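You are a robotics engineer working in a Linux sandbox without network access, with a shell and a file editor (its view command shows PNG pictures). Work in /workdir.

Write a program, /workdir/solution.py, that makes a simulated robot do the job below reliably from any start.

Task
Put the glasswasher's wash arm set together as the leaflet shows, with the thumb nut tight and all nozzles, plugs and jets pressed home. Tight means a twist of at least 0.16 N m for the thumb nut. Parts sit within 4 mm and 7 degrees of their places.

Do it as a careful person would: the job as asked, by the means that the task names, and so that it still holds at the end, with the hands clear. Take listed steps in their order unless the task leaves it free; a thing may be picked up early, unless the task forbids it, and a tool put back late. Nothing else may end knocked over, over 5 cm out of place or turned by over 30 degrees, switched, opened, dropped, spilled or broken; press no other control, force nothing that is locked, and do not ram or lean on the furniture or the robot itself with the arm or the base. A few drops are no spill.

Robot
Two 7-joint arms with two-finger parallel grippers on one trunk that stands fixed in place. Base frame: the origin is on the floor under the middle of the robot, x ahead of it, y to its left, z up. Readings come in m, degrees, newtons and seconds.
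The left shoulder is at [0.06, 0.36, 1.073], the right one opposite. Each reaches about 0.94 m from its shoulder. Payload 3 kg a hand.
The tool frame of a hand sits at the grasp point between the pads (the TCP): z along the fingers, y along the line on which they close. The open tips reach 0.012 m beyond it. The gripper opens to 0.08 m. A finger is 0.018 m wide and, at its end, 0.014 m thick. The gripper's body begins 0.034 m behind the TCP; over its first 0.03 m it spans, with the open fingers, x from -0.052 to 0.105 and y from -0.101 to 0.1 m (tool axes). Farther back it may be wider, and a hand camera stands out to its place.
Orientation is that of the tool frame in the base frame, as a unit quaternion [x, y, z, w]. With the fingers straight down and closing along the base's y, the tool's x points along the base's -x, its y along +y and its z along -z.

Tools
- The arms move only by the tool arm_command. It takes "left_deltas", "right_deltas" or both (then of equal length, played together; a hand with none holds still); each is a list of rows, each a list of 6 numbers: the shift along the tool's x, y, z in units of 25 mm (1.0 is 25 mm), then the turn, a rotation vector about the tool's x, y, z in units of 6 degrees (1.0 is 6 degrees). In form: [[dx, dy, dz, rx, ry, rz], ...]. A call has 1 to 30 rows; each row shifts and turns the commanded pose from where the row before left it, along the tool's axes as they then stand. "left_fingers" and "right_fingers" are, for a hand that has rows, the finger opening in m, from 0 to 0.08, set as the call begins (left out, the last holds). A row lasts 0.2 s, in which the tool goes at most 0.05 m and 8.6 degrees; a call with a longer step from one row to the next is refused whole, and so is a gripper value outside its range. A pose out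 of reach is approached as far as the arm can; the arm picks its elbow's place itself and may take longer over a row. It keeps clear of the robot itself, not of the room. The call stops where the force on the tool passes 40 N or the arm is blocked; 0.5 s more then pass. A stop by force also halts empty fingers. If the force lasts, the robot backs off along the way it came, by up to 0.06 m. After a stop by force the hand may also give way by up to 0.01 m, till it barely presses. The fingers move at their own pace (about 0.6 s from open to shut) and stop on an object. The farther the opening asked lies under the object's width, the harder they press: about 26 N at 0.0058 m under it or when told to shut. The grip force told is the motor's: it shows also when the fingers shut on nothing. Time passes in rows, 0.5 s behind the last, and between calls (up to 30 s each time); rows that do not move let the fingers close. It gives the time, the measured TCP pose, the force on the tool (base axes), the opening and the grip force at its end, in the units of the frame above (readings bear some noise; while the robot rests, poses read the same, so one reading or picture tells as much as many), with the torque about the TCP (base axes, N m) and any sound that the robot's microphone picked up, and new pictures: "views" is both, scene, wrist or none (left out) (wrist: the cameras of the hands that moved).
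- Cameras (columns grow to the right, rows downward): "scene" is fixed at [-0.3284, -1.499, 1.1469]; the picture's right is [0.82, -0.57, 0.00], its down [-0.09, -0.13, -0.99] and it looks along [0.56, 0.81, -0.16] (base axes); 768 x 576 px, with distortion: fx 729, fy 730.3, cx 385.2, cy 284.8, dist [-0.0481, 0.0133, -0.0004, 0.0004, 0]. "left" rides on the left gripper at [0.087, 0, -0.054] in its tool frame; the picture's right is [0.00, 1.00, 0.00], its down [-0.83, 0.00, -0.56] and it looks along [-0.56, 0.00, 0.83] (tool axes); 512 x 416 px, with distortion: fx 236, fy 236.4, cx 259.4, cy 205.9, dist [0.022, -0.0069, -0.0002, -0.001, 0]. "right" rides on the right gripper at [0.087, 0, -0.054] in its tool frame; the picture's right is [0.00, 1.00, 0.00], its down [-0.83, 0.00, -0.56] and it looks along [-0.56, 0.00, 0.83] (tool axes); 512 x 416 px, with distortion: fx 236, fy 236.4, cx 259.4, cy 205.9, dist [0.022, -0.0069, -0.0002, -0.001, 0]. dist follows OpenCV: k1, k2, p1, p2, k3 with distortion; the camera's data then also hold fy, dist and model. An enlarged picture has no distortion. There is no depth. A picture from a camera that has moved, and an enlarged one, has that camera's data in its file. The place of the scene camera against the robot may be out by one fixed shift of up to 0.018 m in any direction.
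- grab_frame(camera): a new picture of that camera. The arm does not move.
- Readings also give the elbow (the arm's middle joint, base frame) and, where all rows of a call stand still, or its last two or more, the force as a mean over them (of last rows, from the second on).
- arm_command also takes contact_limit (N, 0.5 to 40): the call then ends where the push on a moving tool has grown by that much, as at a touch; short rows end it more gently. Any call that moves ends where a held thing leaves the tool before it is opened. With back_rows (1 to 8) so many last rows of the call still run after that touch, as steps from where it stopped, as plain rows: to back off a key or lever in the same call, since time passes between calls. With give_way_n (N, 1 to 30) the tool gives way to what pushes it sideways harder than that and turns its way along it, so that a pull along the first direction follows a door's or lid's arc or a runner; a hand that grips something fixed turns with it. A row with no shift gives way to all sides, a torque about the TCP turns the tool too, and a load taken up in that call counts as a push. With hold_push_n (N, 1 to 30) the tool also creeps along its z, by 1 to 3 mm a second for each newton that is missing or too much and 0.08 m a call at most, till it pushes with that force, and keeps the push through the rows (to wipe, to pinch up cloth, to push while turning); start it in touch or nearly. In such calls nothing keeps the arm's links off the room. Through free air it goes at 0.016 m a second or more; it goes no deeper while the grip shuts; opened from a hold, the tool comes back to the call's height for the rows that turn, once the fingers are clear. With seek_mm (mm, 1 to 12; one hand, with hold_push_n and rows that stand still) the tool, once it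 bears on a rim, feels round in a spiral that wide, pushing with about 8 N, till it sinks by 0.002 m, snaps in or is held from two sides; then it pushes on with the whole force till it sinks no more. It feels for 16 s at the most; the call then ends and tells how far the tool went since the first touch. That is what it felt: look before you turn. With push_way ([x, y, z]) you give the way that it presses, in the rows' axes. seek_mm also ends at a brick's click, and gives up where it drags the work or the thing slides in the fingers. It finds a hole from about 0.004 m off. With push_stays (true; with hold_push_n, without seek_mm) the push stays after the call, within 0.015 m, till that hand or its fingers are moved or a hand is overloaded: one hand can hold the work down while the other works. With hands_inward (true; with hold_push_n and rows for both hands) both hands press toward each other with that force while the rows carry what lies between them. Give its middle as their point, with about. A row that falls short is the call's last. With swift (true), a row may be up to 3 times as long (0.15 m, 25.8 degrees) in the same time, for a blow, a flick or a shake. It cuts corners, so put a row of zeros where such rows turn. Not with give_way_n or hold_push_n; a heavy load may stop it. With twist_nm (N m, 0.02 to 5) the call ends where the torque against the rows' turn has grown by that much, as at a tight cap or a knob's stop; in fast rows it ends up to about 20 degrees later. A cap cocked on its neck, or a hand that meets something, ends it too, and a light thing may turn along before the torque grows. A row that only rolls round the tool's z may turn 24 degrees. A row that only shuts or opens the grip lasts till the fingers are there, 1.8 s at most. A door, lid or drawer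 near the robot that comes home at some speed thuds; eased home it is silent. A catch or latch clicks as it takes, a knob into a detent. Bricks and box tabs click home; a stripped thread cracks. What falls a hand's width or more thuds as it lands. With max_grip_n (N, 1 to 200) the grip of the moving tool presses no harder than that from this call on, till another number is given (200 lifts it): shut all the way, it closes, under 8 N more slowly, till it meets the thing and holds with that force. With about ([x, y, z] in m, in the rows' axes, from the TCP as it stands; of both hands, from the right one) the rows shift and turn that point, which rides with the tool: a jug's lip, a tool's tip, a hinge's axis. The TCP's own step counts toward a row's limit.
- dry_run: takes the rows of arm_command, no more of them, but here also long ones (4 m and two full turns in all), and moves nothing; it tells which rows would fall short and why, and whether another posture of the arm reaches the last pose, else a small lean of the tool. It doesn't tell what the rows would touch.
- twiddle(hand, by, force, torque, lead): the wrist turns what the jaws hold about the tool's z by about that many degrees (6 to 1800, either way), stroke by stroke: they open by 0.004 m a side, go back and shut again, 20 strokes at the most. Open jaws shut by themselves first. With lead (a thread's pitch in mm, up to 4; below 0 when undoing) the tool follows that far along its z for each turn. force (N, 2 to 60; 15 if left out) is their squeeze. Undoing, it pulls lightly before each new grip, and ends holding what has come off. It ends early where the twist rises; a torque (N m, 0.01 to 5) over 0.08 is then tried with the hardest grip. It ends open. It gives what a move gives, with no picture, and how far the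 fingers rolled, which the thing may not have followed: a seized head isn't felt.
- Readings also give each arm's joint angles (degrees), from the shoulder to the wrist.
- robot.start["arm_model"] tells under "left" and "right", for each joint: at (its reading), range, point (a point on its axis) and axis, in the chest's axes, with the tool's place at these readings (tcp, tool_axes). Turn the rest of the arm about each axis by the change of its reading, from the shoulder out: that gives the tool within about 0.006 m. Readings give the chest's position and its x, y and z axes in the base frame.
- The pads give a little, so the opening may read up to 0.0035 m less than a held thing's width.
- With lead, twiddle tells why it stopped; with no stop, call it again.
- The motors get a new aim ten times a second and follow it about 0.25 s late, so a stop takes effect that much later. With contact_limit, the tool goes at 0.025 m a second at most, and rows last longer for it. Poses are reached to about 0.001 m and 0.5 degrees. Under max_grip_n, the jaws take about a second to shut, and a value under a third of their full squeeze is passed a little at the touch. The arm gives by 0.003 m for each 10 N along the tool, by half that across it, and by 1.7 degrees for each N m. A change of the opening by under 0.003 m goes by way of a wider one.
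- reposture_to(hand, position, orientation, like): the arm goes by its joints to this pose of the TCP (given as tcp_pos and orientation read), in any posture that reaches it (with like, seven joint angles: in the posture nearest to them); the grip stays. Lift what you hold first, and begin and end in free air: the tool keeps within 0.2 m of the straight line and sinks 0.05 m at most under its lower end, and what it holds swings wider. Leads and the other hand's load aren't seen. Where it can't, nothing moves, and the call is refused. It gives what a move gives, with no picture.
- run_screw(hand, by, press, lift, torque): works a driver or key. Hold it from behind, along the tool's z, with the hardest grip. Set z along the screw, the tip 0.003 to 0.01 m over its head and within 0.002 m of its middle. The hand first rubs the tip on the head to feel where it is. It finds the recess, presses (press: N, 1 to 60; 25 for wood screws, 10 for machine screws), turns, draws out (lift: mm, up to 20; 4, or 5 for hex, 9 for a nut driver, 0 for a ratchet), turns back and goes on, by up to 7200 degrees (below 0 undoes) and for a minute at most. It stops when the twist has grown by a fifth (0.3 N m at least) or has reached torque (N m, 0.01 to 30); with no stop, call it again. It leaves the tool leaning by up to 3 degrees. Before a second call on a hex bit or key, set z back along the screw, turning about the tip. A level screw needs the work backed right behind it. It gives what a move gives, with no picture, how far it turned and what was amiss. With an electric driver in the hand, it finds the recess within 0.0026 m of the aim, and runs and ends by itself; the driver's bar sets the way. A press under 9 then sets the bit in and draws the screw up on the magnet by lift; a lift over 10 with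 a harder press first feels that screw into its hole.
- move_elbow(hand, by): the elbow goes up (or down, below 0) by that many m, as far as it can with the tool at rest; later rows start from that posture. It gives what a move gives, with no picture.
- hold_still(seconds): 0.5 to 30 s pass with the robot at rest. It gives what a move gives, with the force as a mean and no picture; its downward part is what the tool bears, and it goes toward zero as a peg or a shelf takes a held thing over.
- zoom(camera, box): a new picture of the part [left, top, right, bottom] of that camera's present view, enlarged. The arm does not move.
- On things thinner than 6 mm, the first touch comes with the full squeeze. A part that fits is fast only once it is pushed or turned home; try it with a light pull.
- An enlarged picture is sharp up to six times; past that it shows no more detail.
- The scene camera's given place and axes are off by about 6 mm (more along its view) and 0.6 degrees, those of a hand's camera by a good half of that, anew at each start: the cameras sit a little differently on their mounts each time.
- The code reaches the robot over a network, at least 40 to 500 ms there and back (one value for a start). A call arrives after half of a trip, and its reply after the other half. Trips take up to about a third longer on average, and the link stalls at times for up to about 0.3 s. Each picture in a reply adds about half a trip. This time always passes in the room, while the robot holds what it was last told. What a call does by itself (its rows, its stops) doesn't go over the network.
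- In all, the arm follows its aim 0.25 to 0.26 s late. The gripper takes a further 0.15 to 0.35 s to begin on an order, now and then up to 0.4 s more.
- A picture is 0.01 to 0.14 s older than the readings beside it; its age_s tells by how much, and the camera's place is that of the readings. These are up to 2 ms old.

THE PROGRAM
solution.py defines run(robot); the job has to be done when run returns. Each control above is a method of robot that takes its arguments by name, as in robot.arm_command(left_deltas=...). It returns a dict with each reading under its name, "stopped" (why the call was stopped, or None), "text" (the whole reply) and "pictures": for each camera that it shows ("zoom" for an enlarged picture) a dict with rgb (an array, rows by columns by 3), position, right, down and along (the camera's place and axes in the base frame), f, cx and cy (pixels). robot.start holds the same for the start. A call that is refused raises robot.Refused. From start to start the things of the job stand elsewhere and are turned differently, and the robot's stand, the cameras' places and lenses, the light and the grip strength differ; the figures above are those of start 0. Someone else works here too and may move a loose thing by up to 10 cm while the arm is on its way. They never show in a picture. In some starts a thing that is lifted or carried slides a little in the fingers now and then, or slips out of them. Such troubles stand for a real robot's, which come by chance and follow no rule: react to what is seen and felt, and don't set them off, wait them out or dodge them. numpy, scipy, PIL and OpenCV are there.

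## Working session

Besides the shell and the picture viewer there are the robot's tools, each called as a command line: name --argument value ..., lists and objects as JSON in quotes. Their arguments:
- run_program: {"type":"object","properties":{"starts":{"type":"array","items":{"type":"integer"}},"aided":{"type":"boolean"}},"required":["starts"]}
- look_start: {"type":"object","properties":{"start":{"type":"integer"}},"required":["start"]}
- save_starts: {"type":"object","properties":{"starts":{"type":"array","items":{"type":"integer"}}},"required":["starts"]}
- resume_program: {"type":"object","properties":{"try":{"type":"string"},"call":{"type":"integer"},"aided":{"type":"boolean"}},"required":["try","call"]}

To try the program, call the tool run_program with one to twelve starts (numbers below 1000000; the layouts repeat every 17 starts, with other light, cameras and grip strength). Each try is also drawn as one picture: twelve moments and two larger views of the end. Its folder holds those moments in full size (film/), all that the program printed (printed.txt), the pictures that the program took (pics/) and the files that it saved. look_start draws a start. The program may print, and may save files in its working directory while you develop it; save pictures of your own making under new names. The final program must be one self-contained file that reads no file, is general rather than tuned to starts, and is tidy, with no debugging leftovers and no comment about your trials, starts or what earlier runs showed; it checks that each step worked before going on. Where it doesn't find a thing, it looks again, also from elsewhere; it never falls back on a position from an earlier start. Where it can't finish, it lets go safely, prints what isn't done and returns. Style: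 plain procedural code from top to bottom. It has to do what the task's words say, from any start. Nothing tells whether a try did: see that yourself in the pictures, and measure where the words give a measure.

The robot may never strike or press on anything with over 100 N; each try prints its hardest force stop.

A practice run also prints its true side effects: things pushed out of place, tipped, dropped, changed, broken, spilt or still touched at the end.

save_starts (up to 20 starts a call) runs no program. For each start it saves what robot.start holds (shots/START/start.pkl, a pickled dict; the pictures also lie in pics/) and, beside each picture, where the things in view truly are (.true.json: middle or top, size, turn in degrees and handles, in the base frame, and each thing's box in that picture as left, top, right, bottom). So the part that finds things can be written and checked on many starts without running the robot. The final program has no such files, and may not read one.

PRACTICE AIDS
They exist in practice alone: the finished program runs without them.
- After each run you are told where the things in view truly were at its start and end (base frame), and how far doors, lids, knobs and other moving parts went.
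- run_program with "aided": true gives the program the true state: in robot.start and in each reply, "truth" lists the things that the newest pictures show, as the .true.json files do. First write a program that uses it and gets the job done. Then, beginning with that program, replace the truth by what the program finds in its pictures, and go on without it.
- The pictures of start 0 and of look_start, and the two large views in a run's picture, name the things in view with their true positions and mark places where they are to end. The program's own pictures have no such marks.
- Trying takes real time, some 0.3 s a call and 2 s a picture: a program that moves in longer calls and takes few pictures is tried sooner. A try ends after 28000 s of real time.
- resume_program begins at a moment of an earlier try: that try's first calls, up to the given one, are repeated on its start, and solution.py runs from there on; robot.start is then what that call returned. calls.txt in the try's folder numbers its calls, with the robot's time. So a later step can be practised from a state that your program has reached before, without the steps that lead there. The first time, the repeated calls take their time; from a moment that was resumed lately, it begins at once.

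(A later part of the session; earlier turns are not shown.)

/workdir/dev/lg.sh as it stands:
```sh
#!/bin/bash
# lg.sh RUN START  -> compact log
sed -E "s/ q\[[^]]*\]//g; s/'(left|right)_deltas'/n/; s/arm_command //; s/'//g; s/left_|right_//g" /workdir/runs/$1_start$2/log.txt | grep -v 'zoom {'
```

```bash
cd /workdir && python3 - <<'E'
import re,numpy as np,collections
np.set_printoptions(precision=2,suppress=True,linewidth=200)
D=collections.defaultdict(list)
for s in(0,17,34):
    for l in open(f'runs/009_start{s}/log.txt'):
        if l.startswith('ACC'): _,m,r=l.split(' ',2); D[m].append(eval(r))
for m,v in D.items():
    v=np.array(v); print(m,'lat rms',np.sqrt((v[...,:2]**2).sum(-1).mean(0)),'z mean',v[...,2].mean(0),'z sd',v[...,2].std(0))
print(np.array(D['g0'])[:4,:,:2].reshape(4,-1)); print(np.array(D['slow0'])[:4,:,:2].reshape(4,-1))
E
for s in 0 17; do grep -E '^(NUT|INHAND|hub)' runs/009_start$s/log.txt | cut -c1-170; done; dev/lg.sh 009 34 | grep -A9 PICK | cut -c1-200
```

```text
g0 lat rms [1.29 1.09 0.95 0.78 0.7 ] z mean [ 0.07  0.11 -0.01 -0.08  0.03] z sd [1.23 0.93 0.86 0.78 0.94]
g.5 lat rms [1.2  0.99 0.54 0.7  0.67] z mean [-0.39 -0.59 -0.46 -0.4  -0.4 ] z sd [1.73 1.38 1.06 0.87 0.93]
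g1 lat rms [1.52 1.   0.79 0.53 0.76] z mean [-0.67 -0.3  -0.11  0.22 -0.07] z sd [1.22 0.9  0.88 0.65 0.81]
slow0 lat rms [2.11 1.79 2.03 1.35 1.1 ] z mean [-0.72 -0.37 -0.67 -0.68 -0.47] z sd [1.07 0.95 1.03 0.88 0.96]
slow.5 lat rms [1.63 1.19 0.92 0.62 0.58] z mean [-0.36 -0.23 -0.08 -0.31 -0.01] z sd [1.43 0.71 0.93 0.68 0.8 ]
[[-1.1  1.  -0.8  0.7 -0.9  0.6 -0.  -0.1  0.3 -0.4]
 [ 1.5 -0.2  1.2 -0.3  0.7 -0.9  0.4  0.6  0.3  0.2]
 [ 0.6  1.2  0.2  0.5 -0.2 -0.2 -0.1 -0.3 -0.  -0.3]
 [ 0.8  0.6  0.3 -0.4  1.  -0.5  1.1 -0.7  0.4  0.1]]
[[ 1.3  0.7  0.9  0.1  1.1 -0.1 -0.5  0.9  0.4  0.4]
 [-0.4 -1.7  0.3 -0.4  1.  -1.3  1.  -0.9  1.  -1. ]
 [-0.5 -0.   0.4 -1.   0.3 -1.2  0.4 -1.1  0.7 -1.2]
 [-0.4  0.5 -0.4  0.6  0.7  0.5  0.8  0.3  0.3  0.5]]
hub [0.6609, -0.0548, 0.7419] 0.7819
INHAND nut 0.5453 was [2.2926, 0.526, 29.6231] now [3.2118, 0.0051, 28.5443] rot [-0.0601, 0.2031, -0.0]
INHAND nut 0.5874 was [3.2118, 0.0051, 28.5443] now [3.5792, -0.0448, 28.2176] rot [0.1936, -0.0199, 0.0001]
NUT 0 touch [0.158, -0.4451, -4.315] [-1.2, -0.5, -0.3] [0.03, 0.0, 0.03] None
NUT 0 push [0.158, -0.4451, -4.315] [-1.0, 0.7, 2.8] [-0.02, 0.05, 0.02] None
NUT 0 rolled [0.7144, -0.0556, -5.2176] [-1.1, 1.6, 3.3] [0.05, -0.04, 0.01] None
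NUT 0 pulled [0.7368, -0.2235, -5.2202] [1.0, 2.3, 0.0] [-0.16, -0.1, 0.0] None
NUT 0 back [0.1171, -0.0739, -3.3966] [2.3, -0.5, 0.4] [-0.01, -0.06, 0.01] None
NUT 0 up [-0.7782, 0.0054, 16.9927] [0.0, 1.0, 0.1] [-0.02, 0.0, 0.03] None
INHAND nut 0.5803 was [3.5792, -0.0448, 28.2176] now [3.7189, 0.0038, 28.1636] rot [-0.1032, -0.1033, -0.0001]
NUT 0.001 touch [-0.1678, 0.066, -1.3608] [-0.6, 0.4, 0.8] [0.01, -0.02, 0.02] None
NUT 0.001 push [0.2528, -0.057, -4.2708] [-0.1, 0.8, 2.7] [0.05, -0.06, 0.02] None
NUT 0.001 rolled [0.8239, 0.119, -4.9562] [3.3, -3.8, 2.3] [0.11, 0.08, 0.0] None
NUT 0.001 pulled [0.8608, 0.1676, -4.9626] [0.6, 0.2, 0.8] [0.01, -0.02, -0.03] None
NUT 0.001 back [0.2591, -0.0947, -4.3581] [1.2, -0.5, 5.2] [-0.09, -0.05, 0.0] None
NUT 0.001 up [0.7239, -0.1749, 11.727] [0.1, 0.4, -0.9] [0.01, -0.02, -0.01] None
INHAND nut 0.5711 was [3.7189, 0.0038, 28.1636] now [3.8211, 0.0456, 28.099] rot [-0.1246, -0.0383, -0.0002]
NUT 0.002 touch [-1.231, 0.6858, 0.3087] [1.3, -1.6, 0.6] [-0.03, -0.04, 0.0] None
NUT 0.002 push [-1.2228, 0.7144, 0.3103] [2.0, -0.8, 3.0] [-0.06, -0.08, -0.02] None
NUT 0.002 rolled [0.5645, -0.0395, -4.5779] [7.0, -4.0, 4.8] [-0.14, -0.12, -0.03] None
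NUT 0.002 pulled [0.5645, -0.0395, -4.5779] [1.2, -0.9, 1.1] [0.0, -0.01, 0.0] None
NUT 0.002 back [-0.2697, -0.0346, -3.9594] [2.0, -4.9, 3.5] [-0.09, -0.04, 0.03] None
NUT 0.002 up [-0.8038, 0.7844, -0.2767] [0.2, -1.2, 1.5] [-0.06, -0.02, 0.01] None
hub [0.6616, -0.0546, 0.7391] 0.649
INHAND nut 0.5745 was [-0.6027, 0.3283, 29.9813] now [-0.9037, 0.1225, 29.1014] rot [0.2308, 0.5062, 0.0006]
INHAND nut 0.5487 was [-0.9037, 0.1225, 29.1014] now [-0.6721, 0.084, 28.8637] rot [-0.001, -0.1389, -0.0001]
NUT 0 touch [0.2302, -1.4396, 0.441] [-0.1, -0.6, 0.0] [0.01, -0.02, 0.01] None
NUT 0 push [-0.3969, -0.9906, -3.0581] [-1.0, 0.0, -0.9] [0.0, 0.03, -0.02] None
NUT 0 rolled [0.7201, -0.1253, -5.0665] [0.4, 2.3, 2.4] [0.04, 0.01, 0.01] None
NUT 0 pulled [0.6555, -0.0755, -5.0654] [2.0, 1.8, -1.3] [0.04, -0.06, -0.08] None
NUT 0 back [-0.1146, -1.1659, -2.8591] [1.1, 1.4, 0.5] [-0.01, -0.01, -0.01] None
NUT 0 up [-0.3555, -0.1066, 16.54] [-0.1, 0.2, -0.3] [0.02, -0.02, -0.02] None
INHAND nut 0.5329 was [-0.6721, 0.084, 28.8637] now [-0.5789, 0.051, 28.8143] rot [0.0598, -0.0003, 0.0001]
NUT 0.001 touch [0.5237, 0.4325, 0.5872] [0.1, 0.3, -0.3] [-0.02, 0.01, 0.01] None
NUT 0.001 push [-0.255, -0.2464, -2.7133] [-0.9, -1.1, -0.2] [0.0, 0.03, 0.0] None
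NUT 0.001 rolled [0.4955, 0.1559, -5.0145] [-1.6, 0.6, 3.5] [0.07, 0.08, 0.0] None
NUT 0.001 pulled [0.4879, 0.213, -5.0146] [0.2, -0.7, -0.9] [0.03, 0.01, -0.04] None
NUT 0.001 back [-0.0051, -0.3258, -4.0174] [0.2, -1.9, 2.3] [-0.03, 0.02, 0.01] None
NUT 0.001 up [-0.4431, -0.2039, 14.2843] [0.5, 0.1, -0.5] [0.01, 0.0, 0.0] None
INHAND nut 0.5082 was [-0.5789, 0.051, 28.8143] now [-0.5185, 0.099, 28.8105] rot [-0.1845, -0.2325, -0.0002]
NUT 0.002 touch [-1.1382, 1.0743, 0.8888] [-0.6, -0.1, 0.6] [-0.01, -0.01, 0.01] None
NUT 0.002 push [-1.3133, 0.7267, -0.0115] [2.3, -1.6, 3.7] [-0.1, -0.01, -0.04] None
NUT 0.002 rolled [0.1318, -0.0538, -4.6085] [5.5, -5.5, 3.6] [0.12, 0.1, 0.03] None
NUT 0.002 pulled [0.1167, 0.0605, -4.6094] [1.0, -1.6, -0.5] [0.16, 0.02, -0.01] None
NUT 0.002 back [-0.5464, -0.2869, -3.7134] [-1.0, -2.2, 6.7] [0.02, -0.01, -0.01] None
NUT 0.002 up [-0.9067, -0.0091, -2.5143] [1.2, -2.2, -0.2] [-0.07, -0.03, -0.01] None
PICK nut 0.1556 195
  #122 t=147.2 {n: 1, fingers: 0.049} | l p[0.5983, 0.0939, 0.8854] F[1.1, 0.2, -1.0] T[0.02, 0.01, 0.02] w0.049 g0.0 
  #123 t=149.6 {n: 8} | l p[0.7538, 0.2877, 0.8325] F[0.0, -0.1, -0.5] T[0.03, 0.03, 0.01] w0.049 g0.0 
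fit [0.7549, 0.2884, 0.7446] 0.4839
  #125 t=150.8 {n: 1} | l p[0.7549, 0.2878, 0.7953] F[0.1, 1.7, 0.3] T[-0.08, 0.0, 0.01] w0.049 g0.1 
  #126 t=152.5 {n: 2, contact_limit: 5} | l p[0.7555, 0.2891, 0.7733] F[0.8, 0.6, 0.0] T[0.0, -0.01, -0.02] w0.049 g0.0 
err [-0.6109, 0.7357, 0.3316]
  #127 t=154.0 {n: 1, max_grip_n: 40, fingers: 0.0} | l p[0.7555, 0.2892, 0.7732] F[0.7, -0.6, 0.1] T[0.0, 0.0, -0.03] w0.0 g25.2 
  #128 t=155.4 {n: 4} | l p[0.756, 0.2873, 0.8125] F[-0.4, -0.5, 0.4] T[-0.01, 0.01, 0.03] w0.0 g25.6 
INHAND nut 0.2854 was [0.72, -0.8969, 28.564] now [1.9855, -2.3502, 29.8908] rot [-0.1737, -2.9322, 0.0023]
```

```bash
cd /workdir && ls -la . src dev runs shots | head -120
```

```text
.:
total 84
drwxr-xr-x  9 agent agent  4096 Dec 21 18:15 .
drwxr-xr-x 22 root  root   4096 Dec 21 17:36 ..
drwxr-xr-x  2 agent agent  4096 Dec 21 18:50 __pycache__
drwxr-xr-x  2 agent agent  4096 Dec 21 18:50 dev
-rw-r--r--  1 agent agent  1206 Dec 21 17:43 mosaic.py
drwxr-xr-x  2 agent agent  4096 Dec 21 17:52 pics
drwxr-xr-x 24 agent agent  4096 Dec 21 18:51 runs
drwxr-xr-x 19 agent agent  4096 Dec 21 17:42 shots
-rw-r--r--  1 agent agent 39569 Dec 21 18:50 solution.py
drwxr-xr-x  2 agent agent  4096 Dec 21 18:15 src
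drwxr-xr-x  3 agent agent  4096 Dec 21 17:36 start0

dev:
total 136
drwxr-xr-x 2 agent agent 4096 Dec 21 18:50 .
drwxr-xr-x 9 agent agent 4096 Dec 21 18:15 ..
-rw-r--r-- 1 agent agent  664 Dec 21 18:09 cal.py
-rw-r--r-- 1 agent agent 2345 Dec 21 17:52 cal1.py
-rw-r--r-- 1 agent agent 2912 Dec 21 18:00 cal2.py
-rw-r--r-- 1 agent agent 1969 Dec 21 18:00 cal3.py
-rw-r--r-- 1 agent agent 2103 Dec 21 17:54 design.py
-rw-r--r-- 1 agent agent 1301 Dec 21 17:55 devlog.py
-rw-r--r-- 1 agent agent 1131 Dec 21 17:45 e1.py
-rw-r--r-- 1 agent agent 1570 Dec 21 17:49 e2.py
-rw-r--r-- 1 agent agent 2849 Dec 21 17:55 e3.py
-rw-r--r-- 1 agent agent 1259 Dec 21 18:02 e4.py
-rw-r--r-- 1 agent agent 7293 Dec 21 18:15 e5.py
-rw-r--r-- 1 agent agent 7239 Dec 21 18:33 e6.py
-rw-r--r-- 1 agent agent 6515 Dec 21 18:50 e7.py
-rw-r--r-- 1 agent agent 3778 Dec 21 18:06 fing.py
-rw-r--r-- 1 agent agent  604 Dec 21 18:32 kv.py
-rwxr-xr-x 1 agent agent  198 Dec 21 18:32 lg.sh
-rw-r--r-- 1 agent agent  361 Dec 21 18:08 m1.py
-rw-r--r-- 1 agent agent 2012 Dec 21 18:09 m2.py
-rw-r--r-- 1 agent agent 1758 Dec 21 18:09 m3.py
-rw-r--r-- 1 agent agent 1630 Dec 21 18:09 m4.py
-rwxr-xr-x 1 agent agent  201 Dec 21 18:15 mk.sh
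-rw-r--r-- 1 agent agent 1407 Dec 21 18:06 off.py
-rw-r--r-- 1 agent agent  721 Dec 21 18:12 r1.py
-rw-r--r-- 1 agent agent 1594 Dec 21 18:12 r2.py
-rw-r--r-- 1 agent agent  748 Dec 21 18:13 r3.py
-rw-r--r-- 1 agent agent  491 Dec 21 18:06 seg.pkl
-rw-r--r-- 1 agent agent 1053 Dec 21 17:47 sheet.py
-rw-r--r-- 1 agent agent  817 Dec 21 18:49 t.py
-rw-r--r-- 1 agent agent 2896 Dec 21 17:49 xlib.py

runs:
total 96
drwxr-xr-x 24 agent agent 4096 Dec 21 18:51 .
drwxr-xr-x  9 agent agent 4096 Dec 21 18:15 ..
drwxr-xr-x  4 agent agent 4096 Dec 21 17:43 002_start0
drwxr-xr-x  4 agent agent 4096 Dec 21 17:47 003_start0
drwxr-xr-x  4 agent agent 4096 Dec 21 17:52 004_start0
drwxr-xr-x  4 agent agent 4096 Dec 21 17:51 004_start1
drwxr-xr-x  4 agent agent 4096 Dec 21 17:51 004_start2
drwxr-xr-x  4 agent agent 4096 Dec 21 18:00 005_start0
drwxr-xr-x  4 agent agent 4096 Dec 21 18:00 005_start1
drwxr-xr-x  4 agent agent 4096 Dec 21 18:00 005_start2
drwxr-xr-x  4 agent agent 4096 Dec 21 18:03 006_start0
drwxr-xr-x  4 agent agent 4096 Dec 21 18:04 006_start1
drwxr-xr-x  4 agent agent 4096 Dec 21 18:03 006_start13
drwxr-xr-x  4 agent agent 4096 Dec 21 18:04 006_start2
drwxr-xr-x  4 agent agent 4096 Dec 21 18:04 006_start3
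drwxr-xr-x  4 agent agent 4096 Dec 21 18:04 006_start4
drwxr-xr-x  4 agent agent 4096 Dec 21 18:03 006_start5
drwxr-xr-x  4 agent agent 4096 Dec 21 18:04 006_start7
drwxr-xr-x  4 agent agent 4096 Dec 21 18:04 006_start8
drwxr-xr-x  4 agent agent 4096 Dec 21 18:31 007_start0
drwxr-xr-x  4 agent agent 4096 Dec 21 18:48 008_start0
drwxr-xr-x  4 agent agent 4096 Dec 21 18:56 009_start0
drwxr-xr-x  4 agent agent 4096 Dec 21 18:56 009_start17
drwxr-xr-x  4 agent agent 4096 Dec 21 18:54 009_start34

shots:
total 76
drwxr-xr-x 19 agent agent 4096 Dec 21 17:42 .
drwxr-xr-x  9 agent agent 4096 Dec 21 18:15 ..
drwxr-xr-x  3 agent agent 4096 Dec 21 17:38 0
drwxr-xr-x  3 agent agent 4096 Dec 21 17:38 1
drwxr-xr-x  3 agent agent 4096 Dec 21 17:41 10
drwxr-xr-x  3 agent agent 4096 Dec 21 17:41 11
drwxr-xr-x  3 agent agent 4096 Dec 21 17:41 12
drwxr-xr-x  3 agent agent 4096 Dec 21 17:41 13
drwxr-xr-x  3 agent agent 4096 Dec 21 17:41 14
drwxr-xr-x  3 agent agent 4096 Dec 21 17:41 15
drwxr-xr-x  3 agent agent 4096 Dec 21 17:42 16
drwxr-xr-x  3 agent agent 4096 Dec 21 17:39 2
drwxr-xr-x  3 agent agent 4096 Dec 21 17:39 3
drwxr-xr-x  3 agent agent 4096 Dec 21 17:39 4
drwxr-xr-x  3 agent agent 4096 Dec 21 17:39 5
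drwxr-xr-x  3 agent agent 4096 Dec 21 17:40 6
drwxr-xr-x  3 agent agent 4096 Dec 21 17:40 7
drwxr-xr-x  3 agent agent 4096 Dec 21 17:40 8
drwxr-xr-x  3 agent agent 4096 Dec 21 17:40 9

src:
total 52
drwxr-xr-x 2 agent agent 4096 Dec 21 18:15 .
drwxr-xr-x 9 agent agent 4096 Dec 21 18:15 ..
-rw-r--r-- 1 agent agent 2224 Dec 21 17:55 10_base.py
-rw-r--r-- 1 agent agent 3864 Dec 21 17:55 20_motion.py
-rw-r--r-- 1 agent agent 4541 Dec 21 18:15 30_camera.py
-rw-r--r-- 1 agent agent 4280 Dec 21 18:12 35_shapes.py
-rw-r--r-- 1 agent agent 9578 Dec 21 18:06 40_fit.py
-rw-r--r-- 1 agent agent 7266 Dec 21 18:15 50_room.py
```

```bash
cd /workdir && cat src/10_base.py src/20_motion.py src/30_camera.py
```

```text
"""Puts the glasswasher's wash arm set together.

Lengths are metres and angles degrees. A pose is a 4 x 4 matrix in the base frame.
"""
import itertools

import cv2
import numpy as np
from scipy.optimize import least_squares
from scipy.spatial.transform import Rotation

MM = 0.001
HANDS = ("left", "right")
SIDE = {"left": 1, "right": -1}
OTHER = {"left": "right", "right": "left"}
UP = np.array([0.0, 0.0, 1.0])
FINGERS_DOWN = np.diag([-1.0, 1.0, -1.0])

# What is known of the robot and of the bench. run() fills both.
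rig = {}
bench = {}


class Trouble(Exception):
    """A step did not work."""


# ---------------------------------------------------------------- geometry

def unit(v):
    v = np.asarray(v, float)
    return v / max(np.linalg.norm(v), 1e-12)


def turn(axis, degrees):
    return Rotation.from_rotvec(unit(axis) * np.radians(degrees)).as_matrix()


def turn_between(a, b):
    """The least rotation that takes direction a to direction b."""
    axis = np.cross(a, b)
    if np.linalg.norm(axis) < 1e-9:
        axis = np.cross(a, [0.6, 0.64, 0.48])
    return turn(axis, angle_between(a, b))


def angle_between(a, b):
    return np.degrees(np.arccos(np.clip(unit(a) @ unit(b), -1, 1)))


def rotation_vector(rotation):
    return Rotation.from_matrix(rotation).as_rotvec(degrees=True)


def wrap(angle, period=360):
    return (angle + period / 2) % period - period / 2


def bearing(v):
    return np.degrees(np.arctan2(v[1], v[0]))


def level(yaw):
    """The level unit vector with this bearing."""
    return turn(UP, yaw)[:, 0]


def pose(position=(0, 0, 0), rotation=np.eye(3)):
    result = np.eye(4)
    result[:3, :3] = rotation
    result[:3, 3] = position
    return result


def inverse(p):
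    return pose(-p[:3, :3].T @ p[:3, 3], p[:3, :3].T)


def apply(p, points):
    return np.asarray(points, float) @ p[:3, :3].T + p[:3, 3]


def shifted(p, by):
    return pose(p[:3, 3] + by, p[:3, :3])


def distance(a, b):
    return np.linalg.norm(a[:3, 3] - b[:3, 3])


def hand_rotation(yaw=0, pitch=0, roll=0):
    """Fingers down. Yaw is the way the camera faces, and pitch lifts its gaze."""
    return turn(UP, yaw) @ FINGERS_DOWN @ turn([0, 1, 0], -pitch) @ turn([1, 0, 0], roll)


# ---------------------------------------------------------------- moving the arms

def call(control, **arguments):
    reply = getattr(rig["robot"], control)(**arguments)
    if control != "dry_run" and "left_tcp_pos" in reply:
        rig["reading"] = reply
    return reply


def tcp(hand):
    reading = rig["reading"]
    return pose(reading[hand + "_tcp_pos"], Rotation.from_quat(reading[hand + "_orientation"]).as_matrix())


def opening(hand):
    return rig["reading"][hand + "_grip_width"]


def force(hand):
    return np.array(rig["reading"][hand + "_ft_force"])


def shoulder(hand):
    return np.array(rig["reading"]["chest position"]) + [0.06, 0.36 * SIDE[hand], 0]


def stretch(hand, goal):
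    """How far the wrist is from the shoulder at this pose. The arm is straight at 0.72 m."""
    wrist = goal[:3, 3] - 0.207 * goal[:3, 2] - shoulder(hand)
    along = wrist @ goal[:3, 2]
    return np.hypot(along, np.linalg.norm(wrist - along * goal[:3, 2]) - 0.088)


def heading(hand, goal):
    """The hand's yaw, counted through the range of its last joint."""
    quaternion = Rotation.from_matrix(goal[:3, :3] @ FINGERS_DOWN).as_quat()
    middle = bearing(goal[:3, 3] - shoulder(hand)) - 45 * SIDE[hand]
    return middle + wrap(np.degrees(2 * np.arctan2(quaternion[2], quaternion[3])) - middle)


def line(hand, start, goal, pace=0.04, swing=8.0):
    """Poses along the straight way from start to goal, turning the way the wrist can."""
    yaws = [heading(hand, p) for p in (start, goal)]
    leans = [rotation_vector(turn(UP, -yaw) @ p[:3, :3] @ FINGERS_DOWN) for yaw, p in zip(yaws, (start, goal))]
    angle = np.hypot(yaws[1] - yaws[0], np.linalg.norm(leans[1] - leans[0]))
    count = int(np.ceil(max(distance(start, goal) / pace, angle / swing, 1)))
    poses = []
    for share in np.arange(1, count + 1) / count:
        lean = Rotation.from_rotvec(leans[0] + share * (leans[1] - leans[0]), degrees=True).as_matrix()
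        rotation = turn(UP, yaws[0] + share * (yaws[1] - yaws[0])) @ lean @ FINGERS_DOWN
        poses.append(pose(start[:3, 3] + share * (goal[:3, 3] - start[:3, 3]), rotation))
    return poses


def path(hand, start, goals, pace=0.04, swing=8.0):
    poses = [start]
    for goal in goals:
        poses += line(hand, poses[-1], goal, pace, swing)
    return poses


def rows_of(poses):
    steps = [inverse(a) @ b for a, b in zip(poses, poses[1:])]
    return [[*map(float, s[:3, 3] / 0.025), *map(float, rotation_vector(s[:3, :3]) / 6)] for s in steps]


def move(hand, *goals, pace=0.04, swing=8.0, rest=0, fingers=None, **options):
    """Moves the hand in straight lines through the goals. Returns why it stopped early, or None."""
    poses = path(hand, rig["aim"][hand], goals, pace, swing)
    rows = rows_of(poses + [poses[-1]] * rest)
    if fingers is not None:
        options[hand + "_fingers"] = float(np.clip(fingers, 0, 0.08))
    stopped = None
    while rows and not stopped:
        reply = call("arm_command", **{hand + "_deltas": rows[:30]}, **options)
        stopped = reply["stopped"] or ("out of reach" if "out of reach" in reply["text"] else None)
        rows = rows[30:]
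    strayed = distance(tcp(hand), poses[-1]) > 6 * MM
    rig["aim"][hand] = tcp(hand) if stopped or strayed or "hold_push_n" in options else poses[-1]
    return stopped


def settle(hand, goal, within=0.3 * MM, tries=4):
    """Nudges the hand until it reads this pose. Friction leaves it a millimetre off otherwise."""
    for _ in range(tries):
        error = inverse(tcp(hand)) @ goal
        if np.linalg.norm(error[:3, 3]) < within and np.linalg.norm(rotation_vector(error[:3, :3])) < 0.4:
            return
        rig["aim"][hand] = tcp(hand)
        move(hand, goal, rest=1)


def set_fingers(hand, width, **options):
    move(hand, rig["aim"][hand], fingers=width, **options)
    return opening(hand)


# ---------------------------------------------------------------- cameras

def given_pose(picture):
    axes = np.column_stack([picture["right"], picture["down"], picture["along"]])
    return pose(picture["position"], Rotation.from_matrix(axes).as_matrix())


def view_of(hand, picture):
    """A picture with its camera's corrected pose and the pose of the hand that took it."""
    given = given_pose(picture)
    rgb = np.ascontiguousarray(picture["rgb"])
    f, middle = picture["f"], np.array([picture["cx"], picture["cy"]])
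    if "dist" in picture:
        lens = np.array([[f, 0, middle[0]], [0, picture["fy"], middle[1]], [0, 0, 1]])
        plain = np.array([[f, 0, middle[0]], [0, f, middle[1]], [0, 0, 1]])
        rgb = cv2.undistort(rgb, lens, np.array(picture["dist"], float), None, plain)
    return {"hand": hand, "rgb": rgb, "f": f, "middle": middle, "given": given, "opening": opening(hand),
            "camera": given @ rig["correction"][hand], "tool": given @ inverse(rig["mount"][hand])}


def camera_at(hand, tool):
    return tool @ rig["mount"][hand] @ rig["correction"][hand]


def project(view, points):
    local = apply(inverse(view["camera"]), points)
    return local[..., :2] / np.maximum(local[..., 2:], 0.01) * view["f"] + view["middle"]


def rays(view, pixels):
    flat = (np.asarray(pixels, float) - view["middle"]) / view["f"]
    return np.concatenate([flat, np.ones_like(flat[..., :1])], axis=-1) @ view["camera"][:3, :3].T


def at_height(view, pixels, z):
    origin, ray = view["camera"][:3, 3], rays(view, pixels)
    return origin + ray * ((z - origin[2]) / np.minimum(ray[..., 2:], -1e-3))


def look(hand, points, margin=0.01):
    """An enlarged picture that takes in these points and a margin round them."""
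    lens = rig["lens"][hand]
    size = np.array(lens["rgb"].shape[1::-1], float)
    local = apply(inverse(camera_at(hand, tcp(hand))), np.reshape(points, (-1, 3)))
    depth = np.maximum(local[:, 2:], 0.03)
    pixels = local[:, :2] / depth * lens["f"] + [lens["cx"], lens["cy"]]
    spare = margin / depth * lens["f"]
    low = np.clip((pixels - spare).min(axis=0), 0, size)
    high = np.clip((pixels + spare).max(axis=0), 0, size)
    half = size * np.clip(((high - low) / size).max(), 1 / 6, 1) / 2
    middle = np.clip((low + high) / 2, half, size - half)
    box = [int(round(v)) for v in (*(middle - half), *(middle + half))]
    return view_of(hand, call("zoom", camera=hand, box=box)["pictures"]["zoom"])


def look_over(hand):
    """The part of the camera's field that the fingers leave free, pieced together from enlargements."""
    lens = rig["lens"][hand]
    height, width = lens["rgb"].shape[:2]
    across, down = int(0.42 * width), int(0.42 * height)
    tiles = []
    for left, top in itertools.product((width // 2 - across + 2, width // 2 - 2), (0, down - 4)):
        box = [left, top, left + across, top + down]
        tiles.append(view_of(hand, call("zoom", camera=hand, box=box)["pictures"]["zoom"]))
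    whole = dict(tiles[0], rgb=np.zeros((int(1.95 * height), int(1.96 * width), 3), np.uint8))
    for tile in tiles:
        scale = whole["f"] / tile["f"]
        placing = np.column_stack([scale * np.eye(2), whole["middle"] - scale * tile["middle"]])
        cv2.warpAffine(tile["rgb"], placing, whole["rgb"].shape[1::-1], whole["rgb"],
                       cv2.INTER_LINEAR, cv2.BORDER_TRANSPARENT)
    return whole


def look_wide(hand):
    return view_of(hand, call("grab_frame", camera=hand)["pictures"][hand])


def begin(robot):
    rig.clear()
    bench.clear()
    rig.update(robot=robot, reading=robot.start, correction={hand: np.eye(4) for hand in HANDS}, lens={}, mount={})
    call("hold_still", seconds=0.5)
    rig["aim"] = {hand: tcp(hand) for hand in HANDS}


def calibrate(hand):
    """Finds how the camera really sits on the hand, from the way it sees the open fingers."""
    rig["lens"][hand] = call("grab_frame", camera=hand)["pictures"][hand]
    mount = rig["mount"][hand] = inverse(tcp(hand)) @ given_pose(rig["lens"][hand])
    rig["correction"][hand] = np.eye(4)
    fingers = dict(fingers_shape(opening(hand)), boxes=[])
    views = []
    for edges in np.split(fingers["lines"], 2):
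        view = look(hand, apply(tcp(hand), edges), 10 * MM)
        views.append({"rgb": view["rgb"], "f": view["f"], "middle": view["middle"], "camera": mount})
    seen, support = fit(fingers, np.eye(4), views, (9, 9, 16), 0.5, mount[:3, :3])
    rig["correction"][hand] = inverse(seen @ mount) @ mount
    return support > 0.6
```

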